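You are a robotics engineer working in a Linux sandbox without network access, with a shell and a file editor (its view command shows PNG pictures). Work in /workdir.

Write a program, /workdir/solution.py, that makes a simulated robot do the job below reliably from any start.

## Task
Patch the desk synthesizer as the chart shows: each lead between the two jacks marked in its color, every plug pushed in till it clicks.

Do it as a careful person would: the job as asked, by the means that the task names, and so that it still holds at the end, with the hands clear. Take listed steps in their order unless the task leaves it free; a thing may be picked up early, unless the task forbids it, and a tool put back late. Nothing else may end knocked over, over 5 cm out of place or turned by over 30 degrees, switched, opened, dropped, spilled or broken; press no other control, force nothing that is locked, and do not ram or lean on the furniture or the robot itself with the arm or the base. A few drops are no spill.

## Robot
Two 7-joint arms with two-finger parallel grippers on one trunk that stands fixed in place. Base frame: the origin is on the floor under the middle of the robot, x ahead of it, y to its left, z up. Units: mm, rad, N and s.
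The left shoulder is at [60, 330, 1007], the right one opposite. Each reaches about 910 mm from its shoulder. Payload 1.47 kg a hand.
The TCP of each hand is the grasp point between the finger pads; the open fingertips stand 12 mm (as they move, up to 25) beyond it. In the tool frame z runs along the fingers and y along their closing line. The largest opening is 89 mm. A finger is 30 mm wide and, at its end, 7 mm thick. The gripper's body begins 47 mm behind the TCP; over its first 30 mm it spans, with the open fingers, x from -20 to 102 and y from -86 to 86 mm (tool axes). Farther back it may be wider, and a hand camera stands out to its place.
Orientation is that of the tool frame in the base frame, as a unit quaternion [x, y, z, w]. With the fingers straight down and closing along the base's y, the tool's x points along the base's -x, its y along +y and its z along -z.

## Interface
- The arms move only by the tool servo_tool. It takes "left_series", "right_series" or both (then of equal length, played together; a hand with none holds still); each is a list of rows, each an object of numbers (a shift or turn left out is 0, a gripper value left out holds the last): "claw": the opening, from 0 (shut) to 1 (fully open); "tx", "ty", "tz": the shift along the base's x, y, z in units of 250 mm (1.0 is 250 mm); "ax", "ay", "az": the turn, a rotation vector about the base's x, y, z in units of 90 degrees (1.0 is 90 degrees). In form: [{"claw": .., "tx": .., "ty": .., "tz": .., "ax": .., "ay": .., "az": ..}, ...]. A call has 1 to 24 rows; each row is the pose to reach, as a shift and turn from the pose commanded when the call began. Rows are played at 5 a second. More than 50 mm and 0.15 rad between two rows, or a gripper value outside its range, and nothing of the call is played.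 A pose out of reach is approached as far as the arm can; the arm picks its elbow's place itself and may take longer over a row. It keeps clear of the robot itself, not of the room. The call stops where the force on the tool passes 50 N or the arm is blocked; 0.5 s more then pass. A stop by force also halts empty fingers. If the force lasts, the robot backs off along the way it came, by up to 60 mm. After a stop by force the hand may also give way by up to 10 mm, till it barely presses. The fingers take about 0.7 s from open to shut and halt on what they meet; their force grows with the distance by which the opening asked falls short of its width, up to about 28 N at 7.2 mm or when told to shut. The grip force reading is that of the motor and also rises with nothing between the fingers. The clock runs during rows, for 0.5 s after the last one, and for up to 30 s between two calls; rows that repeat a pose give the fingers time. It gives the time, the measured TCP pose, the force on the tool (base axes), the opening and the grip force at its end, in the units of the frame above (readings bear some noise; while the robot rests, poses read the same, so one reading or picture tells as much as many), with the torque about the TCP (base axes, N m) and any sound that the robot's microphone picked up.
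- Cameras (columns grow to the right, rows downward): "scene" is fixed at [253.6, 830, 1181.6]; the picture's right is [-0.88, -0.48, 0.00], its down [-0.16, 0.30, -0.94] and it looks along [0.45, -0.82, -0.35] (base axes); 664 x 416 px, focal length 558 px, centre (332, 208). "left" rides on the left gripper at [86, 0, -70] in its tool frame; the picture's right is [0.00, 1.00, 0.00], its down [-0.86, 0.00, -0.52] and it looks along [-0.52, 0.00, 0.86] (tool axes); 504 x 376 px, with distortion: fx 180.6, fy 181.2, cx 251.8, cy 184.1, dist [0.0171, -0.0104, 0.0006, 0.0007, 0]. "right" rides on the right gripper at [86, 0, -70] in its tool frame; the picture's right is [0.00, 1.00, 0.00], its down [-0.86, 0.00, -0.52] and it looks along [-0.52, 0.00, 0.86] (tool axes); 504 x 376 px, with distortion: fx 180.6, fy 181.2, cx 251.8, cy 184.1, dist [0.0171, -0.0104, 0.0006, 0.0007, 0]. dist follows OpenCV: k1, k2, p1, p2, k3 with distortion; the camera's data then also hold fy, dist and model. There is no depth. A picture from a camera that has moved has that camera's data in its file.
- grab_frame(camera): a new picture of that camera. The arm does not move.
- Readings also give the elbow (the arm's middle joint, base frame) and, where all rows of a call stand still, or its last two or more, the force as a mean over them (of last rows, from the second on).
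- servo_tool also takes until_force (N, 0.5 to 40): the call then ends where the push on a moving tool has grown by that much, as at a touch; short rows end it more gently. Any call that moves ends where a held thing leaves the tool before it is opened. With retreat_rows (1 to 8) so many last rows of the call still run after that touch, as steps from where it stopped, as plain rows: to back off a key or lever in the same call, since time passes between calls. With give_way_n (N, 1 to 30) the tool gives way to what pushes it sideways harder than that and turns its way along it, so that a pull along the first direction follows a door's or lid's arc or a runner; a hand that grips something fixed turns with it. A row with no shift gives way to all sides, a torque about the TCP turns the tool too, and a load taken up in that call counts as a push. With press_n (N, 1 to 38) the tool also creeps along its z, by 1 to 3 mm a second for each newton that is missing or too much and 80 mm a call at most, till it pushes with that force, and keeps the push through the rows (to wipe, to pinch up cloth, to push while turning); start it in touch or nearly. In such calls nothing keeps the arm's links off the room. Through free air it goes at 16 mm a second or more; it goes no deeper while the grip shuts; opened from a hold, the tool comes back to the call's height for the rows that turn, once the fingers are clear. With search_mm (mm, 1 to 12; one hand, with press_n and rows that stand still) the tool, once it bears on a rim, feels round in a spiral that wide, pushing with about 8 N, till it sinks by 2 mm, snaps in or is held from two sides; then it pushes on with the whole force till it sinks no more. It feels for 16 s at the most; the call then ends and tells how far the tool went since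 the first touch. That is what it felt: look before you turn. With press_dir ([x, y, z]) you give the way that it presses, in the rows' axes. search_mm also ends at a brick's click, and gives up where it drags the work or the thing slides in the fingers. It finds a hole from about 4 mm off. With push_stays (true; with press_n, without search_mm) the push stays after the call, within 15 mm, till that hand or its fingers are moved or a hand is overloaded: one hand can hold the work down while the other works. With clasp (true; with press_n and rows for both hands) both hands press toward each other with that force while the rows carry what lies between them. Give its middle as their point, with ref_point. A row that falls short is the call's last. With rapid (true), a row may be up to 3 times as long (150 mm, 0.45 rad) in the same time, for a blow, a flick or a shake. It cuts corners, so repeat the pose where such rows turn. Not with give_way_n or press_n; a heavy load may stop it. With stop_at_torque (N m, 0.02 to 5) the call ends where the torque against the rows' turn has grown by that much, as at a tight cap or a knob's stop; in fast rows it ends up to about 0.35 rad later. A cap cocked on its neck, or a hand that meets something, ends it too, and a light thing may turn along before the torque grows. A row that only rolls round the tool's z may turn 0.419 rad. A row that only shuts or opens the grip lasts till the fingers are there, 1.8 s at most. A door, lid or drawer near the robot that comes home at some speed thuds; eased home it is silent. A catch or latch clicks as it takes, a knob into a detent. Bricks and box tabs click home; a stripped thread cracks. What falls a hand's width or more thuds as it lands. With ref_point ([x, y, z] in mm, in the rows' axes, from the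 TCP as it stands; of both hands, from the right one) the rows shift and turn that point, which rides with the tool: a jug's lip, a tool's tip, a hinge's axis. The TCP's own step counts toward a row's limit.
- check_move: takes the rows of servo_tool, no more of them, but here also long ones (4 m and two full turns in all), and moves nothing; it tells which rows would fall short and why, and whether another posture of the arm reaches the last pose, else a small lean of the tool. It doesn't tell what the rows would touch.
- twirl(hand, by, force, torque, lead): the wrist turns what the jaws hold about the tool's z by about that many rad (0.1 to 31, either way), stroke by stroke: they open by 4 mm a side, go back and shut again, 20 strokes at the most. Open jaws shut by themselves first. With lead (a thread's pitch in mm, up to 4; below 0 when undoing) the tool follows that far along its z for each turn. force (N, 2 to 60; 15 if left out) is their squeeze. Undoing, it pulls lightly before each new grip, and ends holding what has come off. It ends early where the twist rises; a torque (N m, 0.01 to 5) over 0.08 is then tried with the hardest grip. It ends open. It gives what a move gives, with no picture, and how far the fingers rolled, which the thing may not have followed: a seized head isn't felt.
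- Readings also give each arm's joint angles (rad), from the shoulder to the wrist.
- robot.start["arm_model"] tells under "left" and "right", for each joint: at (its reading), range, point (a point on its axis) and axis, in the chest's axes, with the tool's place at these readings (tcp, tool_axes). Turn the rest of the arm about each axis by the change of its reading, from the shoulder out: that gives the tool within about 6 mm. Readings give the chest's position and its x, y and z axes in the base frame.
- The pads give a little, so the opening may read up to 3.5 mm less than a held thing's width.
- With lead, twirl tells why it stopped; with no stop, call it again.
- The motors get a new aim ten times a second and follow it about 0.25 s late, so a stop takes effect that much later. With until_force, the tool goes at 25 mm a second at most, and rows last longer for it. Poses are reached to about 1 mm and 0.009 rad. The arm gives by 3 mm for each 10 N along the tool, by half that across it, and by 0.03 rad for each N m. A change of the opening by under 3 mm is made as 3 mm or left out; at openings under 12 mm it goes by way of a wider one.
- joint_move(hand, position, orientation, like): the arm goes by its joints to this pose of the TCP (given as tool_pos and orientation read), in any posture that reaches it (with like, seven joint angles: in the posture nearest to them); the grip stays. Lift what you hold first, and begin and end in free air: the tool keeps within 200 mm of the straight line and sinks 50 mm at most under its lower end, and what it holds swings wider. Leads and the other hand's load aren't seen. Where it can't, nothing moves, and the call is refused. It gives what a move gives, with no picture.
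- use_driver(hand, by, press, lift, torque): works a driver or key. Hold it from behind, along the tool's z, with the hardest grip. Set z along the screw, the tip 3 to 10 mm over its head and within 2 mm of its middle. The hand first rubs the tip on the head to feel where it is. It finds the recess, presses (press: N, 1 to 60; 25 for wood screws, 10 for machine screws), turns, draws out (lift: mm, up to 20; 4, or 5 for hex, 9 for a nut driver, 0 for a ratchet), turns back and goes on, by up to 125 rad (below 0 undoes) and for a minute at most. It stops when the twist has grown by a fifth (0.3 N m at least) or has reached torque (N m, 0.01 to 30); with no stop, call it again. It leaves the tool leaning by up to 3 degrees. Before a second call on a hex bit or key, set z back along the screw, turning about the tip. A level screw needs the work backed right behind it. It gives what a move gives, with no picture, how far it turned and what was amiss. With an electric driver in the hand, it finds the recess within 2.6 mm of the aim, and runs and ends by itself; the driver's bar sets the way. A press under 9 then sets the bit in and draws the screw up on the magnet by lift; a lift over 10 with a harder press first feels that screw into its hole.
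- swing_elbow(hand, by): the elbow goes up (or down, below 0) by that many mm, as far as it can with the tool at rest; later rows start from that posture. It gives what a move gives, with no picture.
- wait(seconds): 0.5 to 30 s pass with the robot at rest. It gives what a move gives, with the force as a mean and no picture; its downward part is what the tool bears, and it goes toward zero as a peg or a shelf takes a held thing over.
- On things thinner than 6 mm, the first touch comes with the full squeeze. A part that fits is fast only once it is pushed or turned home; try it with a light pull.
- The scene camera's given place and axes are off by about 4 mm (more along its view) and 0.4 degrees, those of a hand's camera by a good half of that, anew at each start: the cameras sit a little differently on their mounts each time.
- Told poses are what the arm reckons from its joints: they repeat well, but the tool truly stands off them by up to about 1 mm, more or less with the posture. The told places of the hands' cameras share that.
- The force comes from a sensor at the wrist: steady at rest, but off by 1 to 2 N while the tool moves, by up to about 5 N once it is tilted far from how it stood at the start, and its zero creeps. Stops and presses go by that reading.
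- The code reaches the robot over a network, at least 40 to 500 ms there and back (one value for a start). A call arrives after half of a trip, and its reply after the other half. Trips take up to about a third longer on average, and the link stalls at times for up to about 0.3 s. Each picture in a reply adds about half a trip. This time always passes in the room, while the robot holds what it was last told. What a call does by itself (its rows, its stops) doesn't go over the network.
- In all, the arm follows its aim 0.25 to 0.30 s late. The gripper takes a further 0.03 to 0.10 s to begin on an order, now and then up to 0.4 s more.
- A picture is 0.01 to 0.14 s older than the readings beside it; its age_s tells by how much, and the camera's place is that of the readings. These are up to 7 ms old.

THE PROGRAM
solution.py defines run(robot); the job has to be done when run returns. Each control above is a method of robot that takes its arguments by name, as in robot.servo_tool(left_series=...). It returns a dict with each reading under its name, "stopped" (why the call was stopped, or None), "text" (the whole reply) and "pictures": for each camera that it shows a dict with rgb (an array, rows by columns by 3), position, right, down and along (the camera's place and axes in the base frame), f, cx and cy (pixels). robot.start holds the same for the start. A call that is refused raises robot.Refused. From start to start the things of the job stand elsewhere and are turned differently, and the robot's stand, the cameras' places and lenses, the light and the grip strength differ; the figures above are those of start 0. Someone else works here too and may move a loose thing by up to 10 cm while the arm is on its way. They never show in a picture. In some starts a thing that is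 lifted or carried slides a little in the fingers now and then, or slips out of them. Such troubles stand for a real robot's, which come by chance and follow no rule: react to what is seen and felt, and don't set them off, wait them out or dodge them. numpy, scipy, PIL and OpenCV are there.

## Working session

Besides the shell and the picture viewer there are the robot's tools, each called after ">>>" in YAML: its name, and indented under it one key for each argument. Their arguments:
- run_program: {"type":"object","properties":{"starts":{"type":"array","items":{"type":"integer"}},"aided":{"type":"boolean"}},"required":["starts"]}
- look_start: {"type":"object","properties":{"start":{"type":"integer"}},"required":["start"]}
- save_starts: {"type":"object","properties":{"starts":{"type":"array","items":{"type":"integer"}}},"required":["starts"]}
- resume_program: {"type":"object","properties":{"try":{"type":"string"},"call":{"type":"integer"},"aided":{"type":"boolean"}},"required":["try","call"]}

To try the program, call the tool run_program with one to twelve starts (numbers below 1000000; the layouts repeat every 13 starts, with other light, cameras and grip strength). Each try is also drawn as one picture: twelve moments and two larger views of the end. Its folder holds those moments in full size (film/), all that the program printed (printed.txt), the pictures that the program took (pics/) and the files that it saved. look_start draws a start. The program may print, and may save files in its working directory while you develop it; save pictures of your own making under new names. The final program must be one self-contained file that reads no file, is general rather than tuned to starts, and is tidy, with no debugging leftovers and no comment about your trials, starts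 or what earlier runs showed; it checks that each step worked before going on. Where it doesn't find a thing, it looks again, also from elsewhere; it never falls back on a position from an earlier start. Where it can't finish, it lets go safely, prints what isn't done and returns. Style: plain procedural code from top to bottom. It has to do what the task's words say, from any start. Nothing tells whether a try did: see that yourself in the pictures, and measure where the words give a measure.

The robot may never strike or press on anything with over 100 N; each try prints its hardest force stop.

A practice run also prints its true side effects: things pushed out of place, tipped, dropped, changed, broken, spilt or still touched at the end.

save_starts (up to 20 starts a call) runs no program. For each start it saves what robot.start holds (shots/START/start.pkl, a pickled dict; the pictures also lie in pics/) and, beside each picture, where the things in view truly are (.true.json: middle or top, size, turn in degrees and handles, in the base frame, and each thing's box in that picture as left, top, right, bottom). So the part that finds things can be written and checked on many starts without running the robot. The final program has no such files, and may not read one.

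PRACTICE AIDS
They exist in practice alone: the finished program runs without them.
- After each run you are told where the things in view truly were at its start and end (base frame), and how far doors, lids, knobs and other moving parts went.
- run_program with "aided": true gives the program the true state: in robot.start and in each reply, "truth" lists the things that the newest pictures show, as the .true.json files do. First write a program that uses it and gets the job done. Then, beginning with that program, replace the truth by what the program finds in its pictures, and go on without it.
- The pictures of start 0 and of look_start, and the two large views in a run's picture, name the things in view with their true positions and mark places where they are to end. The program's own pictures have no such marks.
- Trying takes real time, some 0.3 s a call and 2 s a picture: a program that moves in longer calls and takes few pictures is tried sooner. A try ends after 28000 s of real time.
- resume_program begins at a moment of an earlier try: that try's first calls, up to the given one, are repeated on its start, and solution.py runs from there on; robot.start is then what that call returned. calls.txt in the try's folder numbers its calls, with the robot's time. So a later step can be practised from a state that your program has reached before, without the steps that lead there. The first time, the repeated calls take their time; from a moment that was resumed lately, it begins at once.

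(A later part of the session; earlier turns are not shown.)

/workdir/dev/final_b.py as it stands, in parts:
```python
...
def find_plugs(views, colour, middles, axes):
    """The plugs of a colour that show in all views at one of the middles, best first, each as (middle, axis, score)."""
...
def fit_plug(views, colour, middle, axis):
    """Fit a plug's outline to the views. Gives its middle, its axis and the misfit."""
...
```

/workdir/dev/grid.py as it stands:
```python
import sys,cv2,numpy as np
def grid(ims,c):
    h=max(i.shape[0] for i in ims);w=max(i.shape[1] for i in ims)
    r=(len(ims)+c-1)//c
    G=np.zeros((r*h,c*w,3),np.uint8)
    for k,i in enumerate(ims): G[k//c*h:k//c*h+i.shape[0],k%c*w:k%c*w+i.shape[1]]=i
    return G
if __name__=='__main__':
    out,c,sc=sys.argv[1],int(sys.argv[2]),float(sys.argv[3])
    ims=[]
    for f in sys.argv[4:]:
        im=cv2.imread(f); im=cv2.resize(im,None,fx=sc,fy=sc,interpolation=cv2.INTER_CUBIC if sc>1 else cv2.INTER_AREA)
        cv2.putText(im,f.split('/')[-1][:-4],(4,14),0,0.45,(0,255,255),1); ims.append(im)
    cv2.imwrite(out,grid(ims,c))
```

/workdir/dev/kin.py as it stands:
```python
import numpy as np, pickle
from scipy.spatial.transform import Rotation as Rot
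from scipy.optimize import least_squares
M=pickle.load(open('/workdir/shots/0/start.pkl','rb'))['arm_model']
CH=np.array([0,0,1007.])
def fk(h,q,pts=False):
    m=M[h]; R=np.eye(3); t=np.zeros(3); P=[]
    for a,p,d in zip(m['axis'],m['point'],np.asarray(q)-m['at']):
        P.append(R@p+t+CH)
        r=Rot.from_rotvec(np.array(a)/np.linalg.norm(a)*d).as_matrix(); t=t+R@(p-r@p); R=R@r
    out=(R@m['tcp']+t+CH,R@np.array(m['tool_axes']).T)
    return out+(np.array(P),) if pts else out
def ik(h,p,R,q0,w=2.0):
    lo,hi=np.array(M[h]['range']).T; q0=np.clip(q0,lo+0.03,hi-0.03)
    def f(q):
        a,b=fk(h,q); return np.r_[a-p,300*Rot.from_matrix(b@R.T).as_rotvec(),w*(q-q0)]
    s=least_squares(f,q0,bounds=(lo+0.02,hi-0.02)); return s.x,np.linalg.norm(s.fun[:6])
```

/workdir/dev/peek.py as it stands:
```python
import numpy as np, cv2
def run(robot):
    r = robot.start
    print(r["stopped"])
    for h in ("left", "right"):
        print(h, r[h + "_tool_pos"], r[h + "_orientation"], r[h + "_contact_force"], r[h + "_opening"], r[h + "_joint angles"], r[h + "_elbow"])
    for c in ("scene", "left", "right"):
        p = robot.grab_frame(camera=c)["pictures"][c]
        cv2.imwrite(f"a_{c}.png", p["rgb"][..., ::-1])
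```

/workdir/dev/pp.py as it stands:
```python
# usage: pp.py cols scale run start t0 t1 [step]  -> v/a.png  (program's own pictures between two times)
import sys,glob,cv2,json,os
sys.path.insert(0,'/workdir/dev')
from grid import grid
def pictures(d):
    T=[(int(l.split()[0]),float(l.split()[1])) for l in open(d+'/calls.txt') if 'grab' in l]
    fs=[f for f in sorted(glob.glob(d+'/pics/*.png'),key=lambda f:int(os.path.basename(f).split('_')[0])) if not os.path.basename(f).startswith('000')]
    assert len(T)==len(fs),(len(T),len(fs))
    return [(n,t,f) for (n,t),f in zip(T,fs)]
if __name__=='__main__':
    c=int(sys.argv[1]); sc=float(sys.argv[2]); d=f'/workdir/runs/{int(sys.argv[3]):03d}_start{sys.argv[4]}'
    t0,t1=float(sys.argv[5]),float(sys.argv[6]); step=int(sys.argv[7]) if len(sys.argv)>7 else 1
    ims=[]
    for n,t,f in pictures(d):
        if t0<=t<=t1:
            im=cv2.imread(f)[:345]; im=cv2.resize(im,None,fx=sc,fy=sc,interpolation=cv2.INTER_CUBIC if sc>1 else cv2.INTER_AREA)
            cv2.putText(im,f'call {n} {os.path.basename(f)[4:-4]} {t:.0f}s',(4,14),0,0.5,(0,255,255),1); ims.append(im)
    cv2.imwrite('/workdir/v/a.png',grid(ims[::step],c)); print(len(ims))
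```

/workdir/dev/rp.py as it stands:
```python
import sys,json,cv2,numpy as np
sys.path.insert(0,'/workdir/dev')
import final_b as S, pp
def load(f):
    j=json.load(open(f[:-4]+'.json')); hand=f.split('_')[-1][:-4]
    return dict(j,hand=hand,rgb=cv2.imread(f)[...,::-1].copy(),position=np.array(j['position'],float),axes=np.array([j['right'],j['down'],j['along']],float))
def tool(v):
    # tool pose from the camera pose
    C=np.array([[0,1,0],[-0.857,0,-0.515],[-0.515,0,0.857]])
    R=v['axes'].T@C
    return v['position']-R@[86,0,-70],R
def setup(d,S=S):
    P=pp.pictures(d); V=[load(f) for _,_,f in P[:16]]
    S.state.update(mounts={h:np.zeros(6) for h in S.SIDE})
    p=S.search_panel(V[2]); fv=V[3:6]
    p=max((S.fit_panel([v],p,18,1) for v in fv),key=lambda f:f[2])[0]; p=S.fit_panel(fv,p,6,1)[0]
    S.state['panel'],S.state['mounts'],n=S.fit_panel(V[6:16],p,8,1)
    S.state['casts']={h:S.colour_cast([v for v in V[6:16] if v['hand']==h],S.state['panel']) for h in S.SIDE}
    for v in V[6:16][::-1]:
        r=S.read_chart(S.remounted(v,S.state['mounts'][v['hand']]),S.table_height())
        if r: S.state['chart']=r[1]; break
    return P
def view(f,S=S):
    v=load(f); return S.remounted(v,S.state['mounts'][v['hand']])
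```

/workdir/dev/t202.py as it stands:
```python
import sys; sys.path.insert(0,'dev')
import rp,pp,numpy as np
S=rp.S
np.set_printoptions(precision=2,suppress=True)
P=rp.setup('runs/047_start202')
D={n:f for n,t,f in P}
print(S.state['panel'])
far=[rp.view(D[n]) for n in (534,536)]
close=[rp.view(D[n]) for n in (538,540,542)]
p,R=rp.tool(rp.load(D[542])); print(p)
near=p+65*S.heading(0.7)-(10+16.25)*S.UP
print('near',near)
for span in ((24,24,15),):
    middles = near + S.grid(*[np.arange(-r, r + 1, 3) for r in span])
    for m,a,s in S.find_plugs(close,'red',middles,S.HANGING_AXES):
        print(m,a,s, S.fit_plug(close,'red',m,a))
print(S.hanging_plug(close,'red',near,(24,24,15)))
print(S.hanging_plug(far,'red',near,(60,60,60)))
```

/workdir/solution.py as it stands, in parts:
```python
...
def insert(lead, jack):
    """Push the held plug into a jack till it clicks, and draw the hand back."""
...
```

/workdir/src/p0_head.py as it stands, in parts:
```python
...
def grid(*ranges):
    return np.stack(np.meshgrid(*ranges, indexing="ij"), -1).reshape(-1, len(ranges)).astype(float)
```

```bash
cd /workdir && cat >> dev/t202.py <<'E'
rng=np.random.default_rng(0)
for i in range(25):
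    nn=near+rng.uniform(-2,2,3)
    middles = nn + S.grid(*[np.arange(-r, r + 1, 3) for r in (24,24,15)])
    for m,a,s in S.find_plugs(close,'red',middles,S.HANGING_AXES):
        print(i,m,a,round(s,2), *S.fit_plug(close,'red',m,a))
E
python dev/t202.py
```

```text
[694.39   4.88 796.1    0.04]
[564.4   45.4  942.01]
near [614.12  87.27 915.76]
[611.12  84.27 915.76] [ 0.   -0.24 -0.97] 0.8640737285216649 (array([613.49,  87.23, 918.89]), array([ 0.14, -0.18, -0.97]), np.float64(0.0815037425671056))
(array([613.49,  87.23, 918.89]), array([ 0.14, -0.18, -0.97]), np.float64(0.0815037425671056))
(array([615.51,  87.75, 916.76]), array([ 0.17, -0.18, -0.97]), np.float64(0.022881873763896207))
0 [611.66  86.35 919.92] [ 0.   -0.24 -0.97] 0.89 [613.6   87.33 918.72] [ 0.12 -0.19 -0.97] 0.08650734616545053
0 [620.66  89.35 898.92] [ 0.44  0.22 -0.87] 0.56 [612.85  86.19 918.02] [ 0.27 -0.09 -0.96] 0.041309353937449625
1 [612.18  85.52 917.41] [ 0.   -0.24 -0.97] 0.85 [613.49  87.25 918.9 ] [ 0.13 -0.19 -0.97] 0.08390350320677258
2 [614.54  88.19 912.94] [ 0.24  0.   -0.97] 0.86 [613.57  87.24 918.69] [ 0.16 -0.17 -0.97] 0.06751451471584143
2 [602.54  79.19 930.94] [-0.37 -0.56 -0.74] 0.54 [612.93  87.07 919.4 ] [ 0.08 -0.22 -0.97] 0.07844343320120634
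3 [612.86  88.53 919.77] [ 0.   -0.24 -0.97] 0.85 [613.64  87.38 918.66] [ 0.12 -0.19 -0.97] 0.0899086349556232
3 [621.86  91.53 898.77] [ 0.44  0.22 -0.87] 0.57 [612.99  86.52 918.31] [ 0.24 -0.13 -0.96] 0.04132280908661523
4 [612.55  88.4  922.68] [ 0.   -0.24 -0.97] 0.85 [613.62  87.39 918.63] [ 0.11 -0.2  -0.97] 0.09193452975819416
4 [621.55  91.4  901.68] [ 0.24  0.   -0.97] 0.62 [613.52  87.13 918.49] [ 0.16 -0.19 -0.97] 0.044913264103900556
5 [612.82  88.72 918.93] [ 0.   -0.24 -0.97] 0.85 [613.62  87.35 918.69] [ 0.12 -0.19 -0.97] 0.0908091604171233
6 [610.31  83.96 919.87] [ 0.   -0.24 -0.97] 0.86 [613.58  87.3  918.75] [ 0.12 -0.19 -0.97] 0.08413608553348999
6 [622.31  89.96 901.87] [ 0.24  0.   -0.97] 0.59 [613.79  87.24 918.23] [ 0.14 -0.21 -0.97] 0.037664487404524556
7 [612.61  87.95 919.35] [ 0.   -0.24 -0.97] 0.88 [613.63  87.36 918.68] [ 0.12 -0.19 -0.97] 0.08915473044793014
8 [611.58  86.81 920.75] [ 0.   -0.24 -0.97] 0.88 [613.63  87.37 918.66] [ 0.12 -0.19 -0.97] 0.09020918513445834
8 [623.58  92.81 902.75] [ 0.24  0.   -0.97] 0.47 [613.94  87.39 918.3 ] [ 0.13 -0.21 -0.97] 0.03951817657937469
9 [613.04  88.01 922.36] [ 0.   -0.24 -0.97] 0.9 [613.61  87.38 918.65] [ 0.11 -0.2  -0.97] 0.08963734886491571
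9 [622.04  91.01 901.36] [ 0.24  0.   -0.97] 0.63 [613.76  87.25 918.2 ] [ 0.15 -0.2  -0.97] 0.03882914972032295
10 [611.87  86.83 920.3 ] [ 0.   -0.24 -0.97] 0.9 [613.63  87.36 918.67] [ 0.12 -0.19 -0.97] 0.08917691825077341
10 [620.87  89.83 899.3 ] [ 0.44  0.22 -0.87] 0.58 [612.93  86.37 918.18] [ 0.25 -0.11 -0.96] 0.040654914098704524
11 [612.    87.37 924.  ] [ 0.   -0.24 -0.97] 0.88 [613.62  87.38 918.62] [ 0.11 -0.2  -0.97] 0.0901037974180885
11 [621.    90.37 903.  ] [ 0.24  0.   -0.97] 0.65 [613.51  87.12 918.51] [ 0.16 -0.19 -0.97] 0.04404161601366719
12 [611.06  85.83 920.5 ] [ 0.   -0.24 -0.97] 0.89 [613.61  87.34 918.69] [ 0.12 -0.19 -0.97] 0.08835138782692514
12 [623.06  91.83 902.5 ] [ 0.24  0.   -0.97] 0.5 [613.86  87.32 918.29] [ 0.13 -0.21 -0.97] 0.03775643259584664
13 [610.55  84.56 918.05] [ 0.   -0.24 -0.97] 0.9 [613.5   87.25 918.86] [ 0.13 -0.19 -0.97] 0.08380046647593631
13 [622.55  90.56 900.05] [ 0.24  0.   -0.97] 0.57 [613.71  87.18 918.22] [ 0.15 -0.2  -0.97] 0.038361667192678035
14 [611.49  86.62 921.33] [ 0.   -0.24 -0.97] 0.88 [613.61  87.36 918.68] [ 0.12 -0.19 -0.97] 0.08865532193551846
14 [620.49  89.62 900.33] [ 0.44  0.22 -0.87] 0.61 [612.95  86.39 918.11] [ 0.25 -0.11 -0.96] 0.043496870165078035
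15 [609.68  83.18 919.25] [ 0.   -0.24 -0.97] 0.87 [613.47  87.23 918.9 ] [ 0.13 -0.19 -0.97] 0.080451127279063
15 [621.68  89.18 901.25] [ 0.45  0.   -0.89] 0.56 [613.36  86.93 918.32] [ 0.19 -0.17 -0.97] 0.04299377797577835
16 [612.45  85.6  916.91] [ 0.   -0.24 -0.97] 0.85 [613.48  87.25 918.9 ] [ 0.13 -0.19 -0.97] 0.08408832432682362
17 [610.07  85.78 920.  ] [ 0.   -0.24 -0.97] 0.86 [613.6   87.32 918.73] [ 0.12 -0.19 -0.97] 0.08702485543771703
17 [622.07  91.78 902.  ] [ 0.24  0.   -0.97] 0.6 [613.61  87.19 918.48] [ 0.15 -0.2  -0.97] 0.04417980014029346
18 [613.46  88.87 921.56] [ 0.   -0.24 -0.97] 0.87 [613.62  87.39 918.63] [ 0.11 -0.2  -0.97] 0.09110592662274822
18 [622.46  91.87 900.56] [ 0.24  0.   -0.97] 0.6 [613.64  87.18 918.3 ] [ 0.16 -0.19 -0.97] 0.0395839145368482
19 [612.3   86.19 919.97] [ 0.   -0.24 -0.97] 0.86 [613.6   87.33 918.71] [ 0.12 -0.19 -0.97] 0.08688915842620677
19 [621.3   89.19 898.97] [ 0.45  0.   -0.89] 0.58 [613.11  86.64 918.34] [ 0.22 -0.14 -0.97] 0.0435035876318291
20 [610.73  86.06 920.12] [ 0.   -0.24 -0.97] 0.87 [613.61  87.34 918.69] [ 0.12 -0.19 -0.97] 0.08845418402591251
20 [622.73  92.06 902.12] [ 0.24  0.   -0.97] 0.55 [613.79  87.3  918.33] [ 0.14 -0.21 -0.97] 0.04068466914687127
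21 [611.44  86.47 919.45] [ 0.   -0.24 -0.97] 0.88 [613.59  87.32 918.73] [ 0.12 -0.19 -0.97] 0.08837546089037503
21 [623.44  92.47 901.45] [ 0.24  0.   -0.97] 0.49 [613.77  87.3  918.35] [ 0.14 -0.2  -0.97] 0.04113084113965521
22 [609.91  83.04 918.22] [ 0.   -0.24 -0.97] 0.86 [613.49  87.24 918.88] [ 0.14 -0.18 -0.97] 0.07960422680211596
22 [621.91  89.04 900.22] [ 0.45  0.   -0.89] 0.58 [613.25  86.81 918.34] [ 0.2  -0.16 -0.97] 0.04243786325297894
23 [612.54  87.79 920.47] [ 0.   -0.24 -0.97] 0.87 [613.64  87.38 918.65] [ 0.12 -0.19 -0.97] 0.09003429024187667
24 [610.88  86.09 921.76] [ 0.   -0.24 -0.97] 0.86 [613.61  87.35 918.68] [ 0.12 -0.19 -0.97] 0.08846918665543793
24 [619.88  89.09 900.76] [ 0.44  0.22 -0.87] 0.62 [612.94  86.38 918.15] [ 0.25 -0.11 -0.96] 0.0423832380259887
```

```bash
cd /workdir && cp dev/peek.py solution.py; python - <<'E'
import sys; sys.path.insert(0,'dev')
import kin,numpy as np
np.set_printoptions(precision=2,suppress=True)
print(*kin.fk('right',[0.283, 1.232, 0.806, 0.358, -0.384, 1.868, 0.216],True),sep='\n')
print(kin.M['right']['range'])
E
```

```text
[612.08   4.5  914.7 ]
[[ 0.87  0.33 -0.36]
 [ 0.41 -0.89  0.18]
 [-0.27 -0.31 -0.91]]
[[  60.   -330.   1007.  ]
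 [  60.   -330.   1007.  ]
 [ 325.38 -252.8  1104.33]
 [ 326.44 -213.12 1070.06]
 [ 642.48  -85.53 1154.75]
 [ 642.48  -85.53 1154.75]
 [ 666.65  -22.9  1051.49]]
[[-3.05433, 3.05433], [-2.02458, 2.05949], [-3.05433, 3.05433], [-0.05236, 3.15905], [-3.05433, 3.05433], [-1.65806, 3.10669], [-3.05433, 3.05433]]
```

>>> resume_program:
  try: "047_start202"
  call: 545

```text
start 202: the program ran to its end; ended at 940 s after 3 calls; force stops 0; side effects: sy red lead a is still touched; sy red lead is still touched; picture: runs/051_start202/film.png
truly, at the start (base frame, mm): red patch lead middle [744.0, 294.0, 744.0]; red plug middle [826.0, 362.0, 746.0], turned -61.0 degrees; red plug middle [844.0, 328.0, 746.0], turned -62.0 degrees; blue patch lead middle [587.0, -467.0, 743.0]; blue plug middle [687.0, -428.0, 746.0], turned -79.0 degrees; blue plug middle [694.0, -468.0, 746.0], turned -79.0 degrees; green patch lead middle [744.0, 263.0, 745.0]; green plug middle [849.0, 247.0, 746.0], turned -109.0 degrees; green plug middle [835.0, 208.0, 746.0], turned -112.0 degrees; yellow patch lead middle [619.0, -238.0, 743.0]; yellow plug middle [725.0, -234.0, 746.0], turned -98.0 degrees; yellow plug middle [720.0, -273.0, 746.0], turned -98.0 degrees; orange patch lead middle [639.0, 320.0, 743.0]; orange plug middle [709.0, 401.0, 746.0], turned -52.0 degrees; orange plug middle [734.0, 369.0, 746.0], turned -52.0 degrees; purple patch lead middle [661.0, -329.0, 743.0]
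truly, at the end (base frame, mm): red patch lead middle [614.0, 151.0, 951.0]; red plug middle [612.0, 89.0, 920.0], turned 86.0 degrees; red plug middle [637.0, 156.0, 808.0], turned 74.0 degrees; blue patch lead middle [709.0, 99.0, 875.0]; blue plug middle [682.0, 140.0, 809.0], turned -73.0 degrees; blue plug middle [639.0, 88.0, 808.0], turned -62.0 degrees; green patch lead middle [711.0, 56.0, 868.0]; green plug middle [641.0, 54.0, 808.0], turned -105.0 degrees; green plug middle [686.0, 4.0, 808.0], turned -117.0 degrees; yellow plug middle [720.0, -273.0, 746.0], turned -98.0 degrees; orange patch lead middle [638.0, 321.0, 743.0]; orange plug middle [709.0, 401.0, 746.0], turned -52.0 degrees; orange plug middle [734.0, 369.0, 746.0], turned -54.0 degrees; purple patch lead middle [661.0, -329.0, 743.0]; purple plug middle [767.0, -310.0, 746.0], turned -91.0 degrees; purple plug middle [766.0, -350.0, 746.0], turned -91.0 degrees
None
left [595.4, 140.2, 1017.7] [0.716, -0.649, 0.253, -0.053] [0.7, -0.7, -2.5] 2.7 [-0.152, -0.023, 0.468, 2.117, 0.227, 0.543, -1.318] [103.1, 313.1, 1301.1]
right [605.9, 78.1, 936.8] [0.734, 0.189, 0.57, -0.316] [-1.1, 1.9, 1.9] 12.2 [0.328, 0.75, 0.293, 2.054, -0.204, -1.031, 0.131] [279.2, -239.0, 1187.0]
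```

```bash
cd /workdir && cp dev/final_b.py solution.py; python - <<'E'
import glob,re,ast,numpy as np
np.set_printoptions(precision=1,suppress=True,linewidth=200)
A=[];B=[]
for f in sorted(glob.glob('runs/0[2-4]*/log.txt')):
    legs=None
    for l in open(f):
        if ' legs ' in l: legs=ast.literal_eval(l.split('legs ')[1])
        if 'from pinch' in l and legs:
            v=re.findall(r'\[[^\]]*\]',l.split('from pinch')[1]); d=ast.literal_eval(v[0]); a=ast.literal_eval(v[1])
            (A if len(legs)==1 else B).append(legs+d+[np.degrees(np.arccos(min(1,-a[2])))])
A=np.array(A);B=np.array(B)
for X in (A,B):
    print(len(X)); X=X.copy(); 
    for q in (0,1,5,50,95,99,100): print(q,np.percentile(X,q,axis=0))
print(np.percentile(B[:,0]+B[:,1],[0,1,5,50,95,100]))
print(np.corrcoef(B[:,0],B[:,4]), np.polyfit(B[:,0],B[:,4],1))
print(np.percentile(abs(B[:,3]),[0,5,50,95,100]))
E
python - <<'E'
import sys; sys.path.insert(0,'/workdir/dev')
import rp,pp,numpy as np
for n,t,f in pp.pictures('/workdir/runs/047_start203'):
    if 380<t<900:
        v=rp.load(f); p,R=rp.tool(v); z=R[:,2]
        print(n,t,v['hand'][0],p.round().astype(int),np.degrees([np.arctan2(z[1],z[0]),np.arccos(-z[2])]).round().astype(int),end=' | ')
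E
```

```text
251 382.3 l [672  37 887] [-19  73] | 278 424.2 l [620 350 950] [ 0 35] | 281 430.0 l [753 197 835] [-65  24] | 283 431.3 l [709 175 834] [-65  24] | 285 432.4 l [730 186 835] [-65  24] | 298 457.2 r [ 587  -67 1055] [57 80] | 300 459.5 r [ 543  -14 1056] [23 80] | 302 461.6 r [ 594   17 1096] [17 80] | 304 464.5 r [ 627  -24 1096] [63 80] | 306 466.4 r [ 605   -7 1097] [40 80] | 322 502.2 r [540 -60 939] [25 62] | 324 504.6 r [559 -25 862] [16 66] | 326 506.4 r [ 546 -114  861] [16 66] | 328 508.1 r [ 534 -203  861] [16 66] | 332 514.2 l [620 351 950] [ 0 35] | 335 519.2 l [595 288 831] [-47   4] | 337 520.6 l [560 254 832] [-46   4] | 339 521.7 l [577 271 831] [-48   4] | 351 543.5 r [ 587  -67 1055] [57 80] | 353 545.8 r [ 543  -15 1055] [23 80] | 355 547.7 r [ 593   18 1081] [17 80] | 357 550.7 r [ 626  -23 1080] [63 80] | 359 552.6 r [ 605   -5 1080] [40 80] | 375 588.0 r [539 -59 940] [25 62] | 377 590.6 r [559 -25 861] [16 66] | 379 592.3 r [ 546 -113  861] [16 66] | 381 594.0 r [ 534 -203  861] [16 66] | 386 603.7 l [619 350 950] [ 0 35] | 389 607.8 l [585 351 831] [-5  4] | 391 609.1 l [581 300 832] [-5  4] | 393 610.2 l [583 326 831] [-10   4] | 405 633.9 r [ 588  -67 1055] [58 80] | 407 636.2 r [ 544  -15 1055] [23 79] | 409 638.2 r [ 590   11 1081] [17 80] | 411 641.2 r [ 623  -30 1081] [63 80] | 413 643.1 r [ 603  -13 1082] [41 80] | 429 679.4 r [539 -59 940] [25 62] | 431 682.1 r [560 -24 861] [16 66] | 433 683.8 r [ 546 -114  862] [16 66] | 435 685.5 r [ 534 -202  861] [16 66] | 440 694.9 l [619 351 950] [ 0 35] | 443 699.2 l [603 339 831] [12  4] | 445 700.5 l [612 289 832] [5 4] | 447 701.6 l [607 313 832] [13  4] | 459 726.1 r [ 588  -67 1054] [57 80] | 461 728.5 r [ 543  -15 1055] [23 80] | 463 730.4 r [ 592   29 1069] [17 80] | 465 733.3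 r [ 625  -11 1070] [63 80] | 467 735.2 r [ 603    5 1069] [40 80] | 473 745.0 r [630  56 886] [11 72] | 495 769.7 r [544 -85 894] [57 80] | 497 772.0 r [500 -32 895] [23 79] | 500 777.9 r [561 -95 893] [67 80] | 502 780.2 r [509 -50 895] [33 80] | 504 782.5 r [575  43 902] [17 80] | 506 785.5 r [608   3 903] [63 80] | 508 787.4 r [587  19 904] [40 80] | 511 791.9 r [544 -85 894] [57 80] | 513 794.2 r [500 -32 894] [23 80] | 516 800.0 r [562 -95 893] [67 80] | 518 802.4 r [508 -49 895] [33 80] | 525 816.1 r [539 -59 940] [25 62] | 527 818.8 r [559 -25 862] [16 65] | 529 820.5 r [ 546 -114  862] [16 66] | 531 822.2 r [ 534 -202  861] [16 66] | 535 829.3 r [544 -86 894] [58 80] | 537 831.6 r [499 -33 894] [23 80] | 539 833.9 r [576  43 901] [18 80] | 541 836.8 r [608   2 901] [63 80] | 543 838.8 r [587  19 900] [40 80] | 546 844.8 r [561 -93 895] [67 80] | 548 847.1 r [509 -50 893] [33 80] | 551 852.8 r [543 -87 895] [57 80] | 553 855.1 r [500 -33 894] [23 80] | 556 861.0 r [561 -95 893] [67 80] | 558 863.3 r [509 -50 894] [33 80] | 565 876.9 r [539 -59 940] [25 62] | 567 879.5 r [559 -25 860] [16 66] | 569 882.0 r [ 548 -112  862] [16 66] | 571 883.7 r [ 534 -203  861] [16 66] | 575 890.7 r [544 -85 894] [58 80] | 577 893.0 r [500 -33 894] [23 80] | 580 898.8 r [561 -94 894] [67 80] | Traceback (most recent call last):
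  File "<stdin>", line 7, in <module>
    node_or_string = parse(node_or_string.lstrip(" \t"), mode='eval')
    return compile(source, filename, mode, flags,
                   _feature_version=feature_version, optimize=optimize)
  File "<unknown>", line 1
    198.57 110.39
           ^^^^^^
SyntaxError: invalid syntax
```

```bash
cd /workdir && python - <<'E'
import glob,re,ast,numpy as np
np.set_printoptions(precision=1,suppress=True,linewidth=200)
A=[];B=[]
for f in sorted(glob.glob('runs/0[2-4]*/log.txt')):
    legs=None
    for l in open(f):
        if ' legs ' in l: legs=[float(x) for x in re.findall(r'-?\d+\.?\d*',l.split('legs ')[1])]
        if 'from pinch' in l and legs:
            v=re.findall(r'\[[^\]]*\]',l.split('from pinch')[1])
            if len(v)<2: continue
            d=ast.literal_eval(v[0]); a=ast.literal_eval(v[1])
            (A if len(legs)==1 else B).append(legs+d+[np.degrees(np.arccos(min(1,-a[2])))])
A=np.array(A);B=np.array(B)
for X in (A,B):
    print(len(X)); X=X.copy(); 
    for q in (0,1,5,50,95,99,100): print(q,np.percentile(X,q,axis=0))
print(np.percentile(B[:,0]+B[:,1],[0,1,5,50,95,100]))
print(np.corrcoef(B[:,0],B[:,4]), np.polyfit(B[:,0],B[:,4],1))
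print(np.percentile(abs(B[:,3]),[0,5,50,95,100]))
E
python dev/pp.py 4 0.7 47 203 455 640 1
```

```text
418
0 [ 142.5  -23.4  -51.3 -266.6    0. ]
1 [ 148.2   -8.2  -40.3 -264.5    0. ]
5 [ 180.    -2.9  -29.5 -249.4    0. ]
50 [ 200.2    6.1   -8.1 -229.4    0. ]
95 [ 220.6   16.1   23.5 -126.5   16.3]
99 [ 235.7   26.5   37.8 -107.4   36.2]
100 [237.2  35.2  43.9 -99.8  41.4]
302
0 [ 167.    45.3  -13.2  -61.2 -242.6    0. ]
1 [ 173.8   52.6   -5.5  -57.6 -235.7    0. ]
5 [ 185.5   68.8    0.4  -49.  -223.     0. ]
50 [ 200.9   87.9    7.6   -7.1 -110.7    8.1]
95 [214.  102.2  14.9  43.  -82.1  19.9]
99 [224.  111.4  27.4  56.7 -62.4  27.1]
100 [236.6 175.1  38.8  58.  -47.9  45.6]
[250.7 253.1 271.5 288.3 300.4 354. ]
[[1.  0.2]
 [0.2 1. ]] [   0.8 -286.9]
[ 2.6 10.4 39.  55.9 61.2]
29
```

View /workdir/v/a.png

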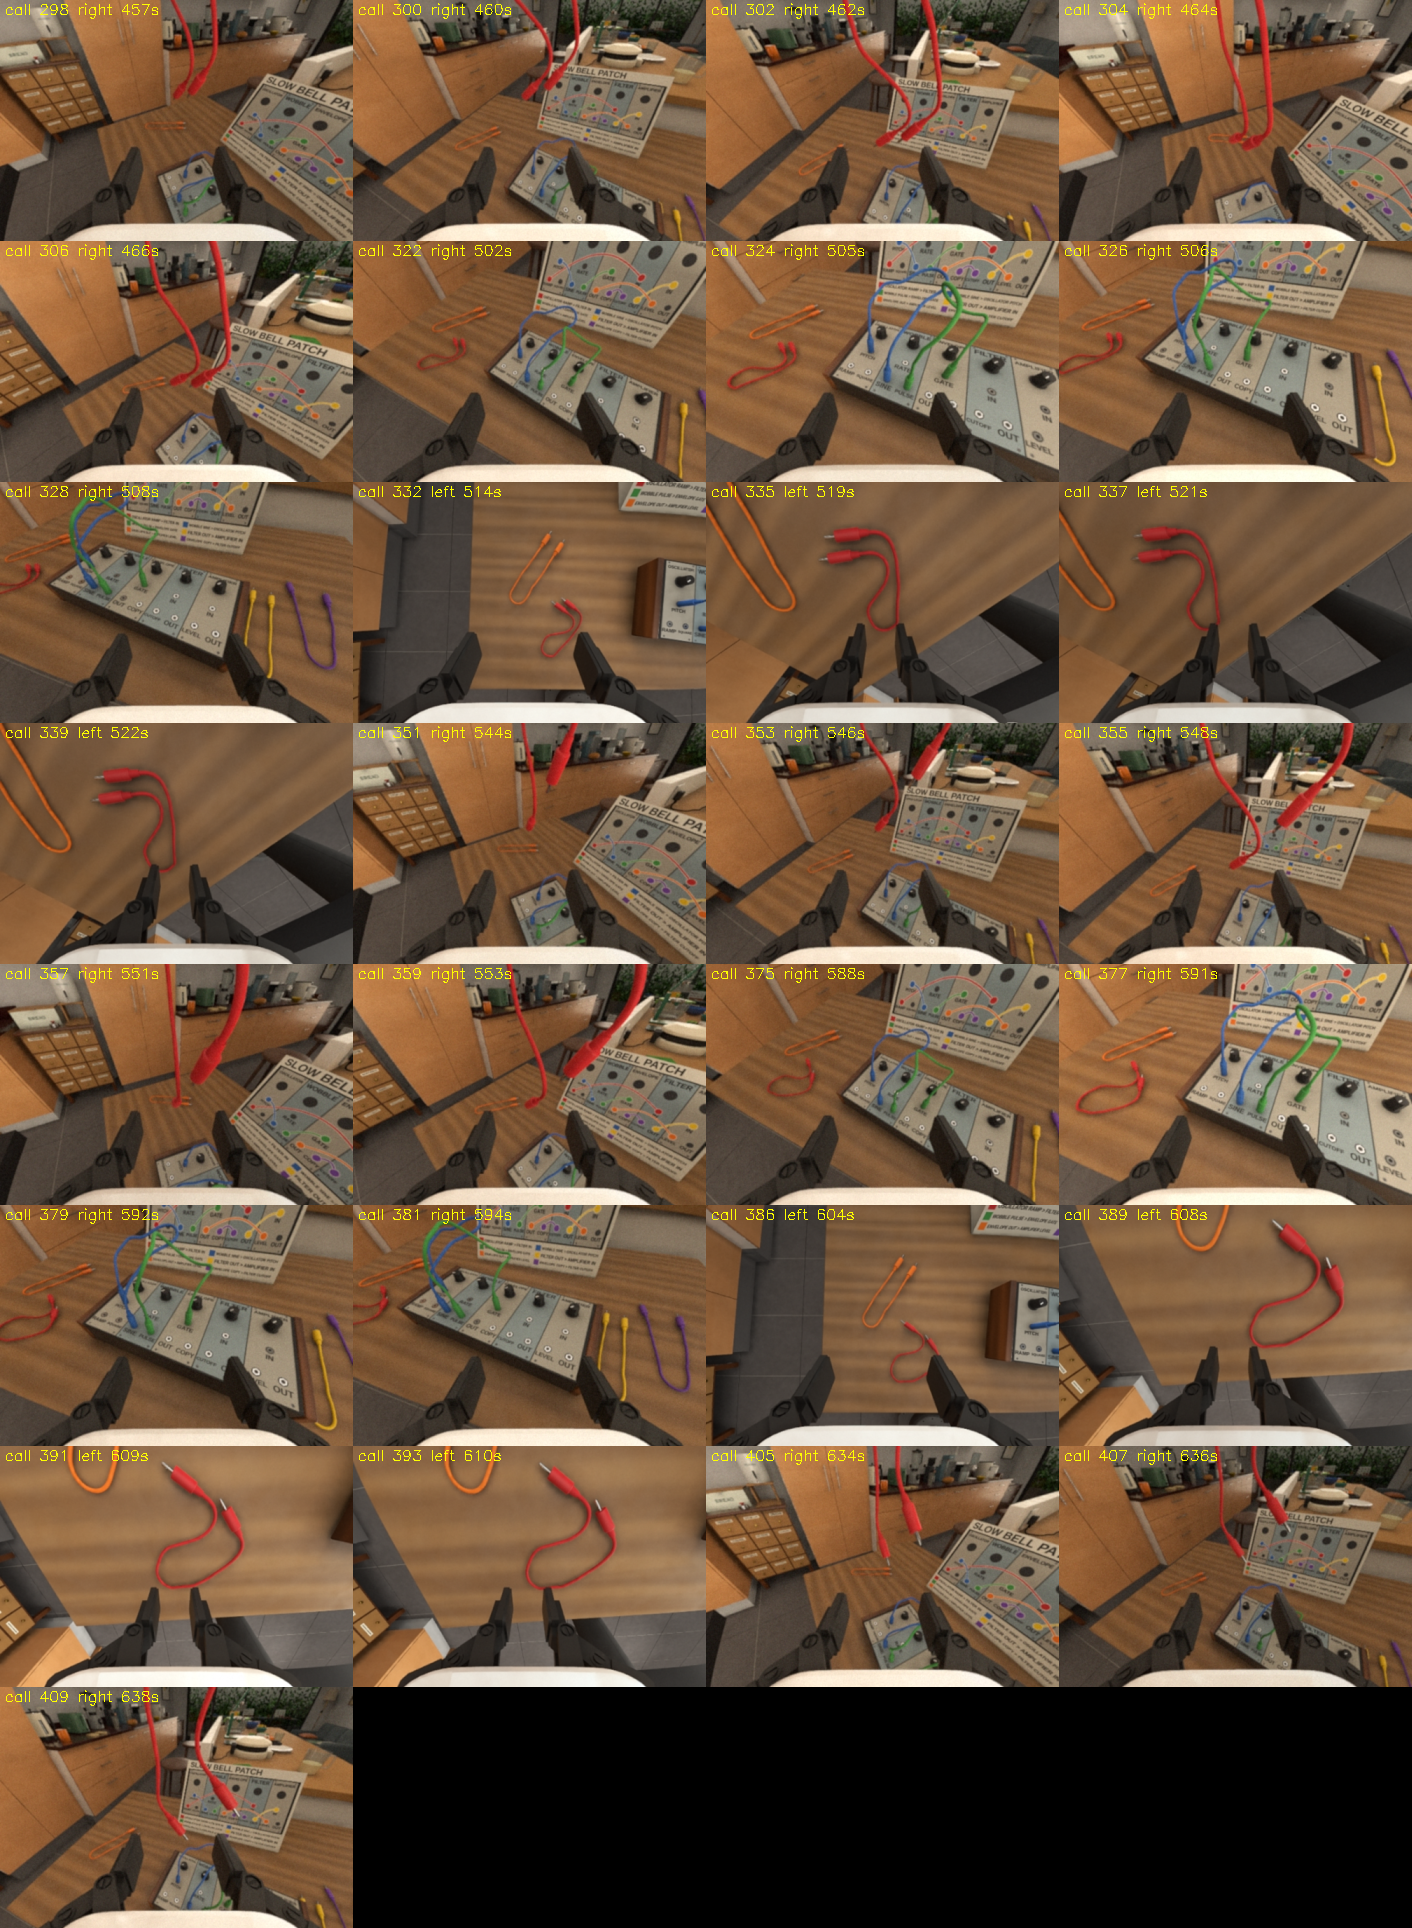

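```bash
cd /workdir && cat runs/048_start206/printed.txt runs/049_start206/printed.txt; sed -n 425,456p runs/047_start206/calls.txt | paste - - - -; python - <<'E'
import glob,re,ast,numpy as np
np.set_printoptions(precision=2,suppress=True,linewidth=200)
B=[];J=[]
for f in sorted(glob.glob('runs/03[2-9]*/log.txt')+glob.glob('runs/04*/log.txt')):
    legs=None
    for l in open(f):
        if ' legs ' in l: legs=[float(x) for x in re.findall(r'-?\d+\.?\d*',l.split('legs ')[1])]
        if 'from pinch' in l and legs and len(legs)==2:
            v=re.findall(r'\[[^\]]*\]',l.split('from pinch')[1])
            d=ast.literal_eval(v[0]); a=ast.literal_eval(v[1])
            B.append(legs+[d[0],abs(d[1]),d[2],np.degrees(np.arccos(min(1,-a[2])))])
        if ' insert ' in l:
            t=l.split(); q=ast.literal_eval(l[l.index('['):])
            J.append((t[2],int(t[3]),float(t[4]),q,f[5:17]))
B=np.array(B); print(len(B))
for q in (0,1,5,50,95,99,100): print(q,np.percentile(B,q,axis=0))
print(len(J))
for h,j,a,q,f in J:
    if abs(np.array(q)[[0,2,4]]).max()>1.2: print(h,j,a,q,f)
E
```

```text
None
left [502.5, -164.5, 889.2] [0.775, -0.09, 0.621, 0.072] [0.6, -0.3, 0.5] 19.6 [2.128, 1.691, -1.307, 1.857, 1.597, 0.005, 0.168] [-50.1, 57.9, 957.9]
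right [599.8, -349.8, 1030.4] [0.954, 0.002, 0.298, 0.002] [-0.6, 0.5, -0.7] 30.0 [-0.459, -0.175, 0.414, 2.283, 0.209, 0.419, -0.199] [66.0, -310.0, 1304.0]
None
left [504.9, -145.6, 893.0] [0.775, -0.091, 0.621, 0.072] [1.0, -0.4, 0.4] 19.6 [2.14, 1.696, -1.316, 1.873, 1.831, 0.019, -0.059] [-53.1, 58.9, 956.9]
right [599.8, -349.7, 1030.1] [0.954, 0.003, 0.298, 0.001] [-0.7, 0.5, -0.7] 30.0 [-0.459, -0.173, 0.414, 2.283, 0.209, 0.419, -0.199] [66.0, -310.0, 1304.0]
425 636.8 s servo_tool	426 637.9 s wait	427 639.9 s servo_tool	428 641.0 s servo_tool
429 642.0 s servo_tool	430 643.1 s servo_tool	431 644.1 s servo_tool	432 645.2 s servo_tool
433 646.2 s servo_tool	434 647.1 s servo_tool	435 647.9 s servo_tool	436 649.0 s servo_tool
437 650.6 s servo_tool	438 652.8 s servo_tool	439 654.8 s servo_tool	440 656.3 s servo_tool
441 657.3 s servo_tool	442 662.7 s servo_tool	443 663.7 s servo_tool	444 668.0 s servo_tool
445 669.4 s servo_tool	446 674.0 s joint_move	447 676.1 s servo_tool	448 677.4 s servo_tool
449 677.5 s grab_frame	450 680.7 s servo_tool	451 682.2 s servo_tool	452 682.3 s grab_frame
453 683.6 s servo_tool	454 683.8 s grab_frame	455 684.9 s servo_tool	456 685.0 s grab_frame
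290
0 [ 166.96   45.31  -13.17    3.58 -242.6     0.  ]
1 [ 173.56   52.43   -5.49    7.74 -232.19    0.  ]
5 [ 183.58   68.56    0.97   14.54 -221.6     0.  ]
50 [ 200.99   87.6     7.66   39.01 -110.62    8.11]
95 [214.    97.96  14.87  56.09 -81.89  20.84]
99 [224.31 109.26  27.83  57.85 -61.38  27.64]
100 [236.6  175.14  38.83  61.19 -47.85  45.57]
252
left 11 -11.47 [1.321, 1.236, -0.614, 1.422, 0.969, -0.487, -0.059] 040_start60/
left 11 -15.17 [1.285, 1.269, -0.586, 1.445, 1.004, -0.646, -0.047] 040_start61/
left 11 -15.62 [1.243, 1.049, -0.501, 1.834, 0.73, -0.794, 0.126] 040_start62/
left 11 -18.64 [1.293, 1.307, -0.73, 1.377, 0.813, -0.417, 0.164] 040_start64/
left 11 -18.68 [1.34, 1.316, -0.707, 1.318, 1.044, -0.394, -0.061] 040_start67/
left 11 -14.08 [1.262, 1.117, -0.504, 1.618, 0.86, -0.639, -0.024] 040_start69/
left 11 -18.84 [1.407, 1.389, -0.709, 1.239, 1.401, -0.52, -0.314] 040_start76/
left 11 -16.62 [1.381, 1.363, -0.606, 1.183, 1.494, -0.604, -0.482] 043_start102
left 11 -22.23 [1.621, 1.604, -1.129, 1.44, 1.159, -0.248, 0.361] 046_start102
left 11 -22.25 [1.311, 1.323, -0.768, 1.388, 0.768, -0.41, 0.239] 046_start103
left 11 -19.98 [1.459, 1.382, -0.869, 1.379, 1.07, -0.323, 0.094] 046_start106
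left 11 -12.6 [1.363, 1.225, -0.571, 1.468, 1.065, -0.592, -0.127] 046_start112
left 11 -19.52 [1.672, 1.627, -1.187, 1.477, 1.157, -0.162, 0.414] 046_start115
left 11 -22.26 [1.33, 1.405, -0.84, 1.36, 0.78, -0.454, 0.326] 046_start116
left 11 -16.98 [1.527, 1.492, -0.979, 1.361, 1.215, -0.314, 0.119] 046_start119
left 11 -19.72 [1.67, 1.642, -1.196, 1.456, 1.232, -0.157, 0.356] 046_start128
```

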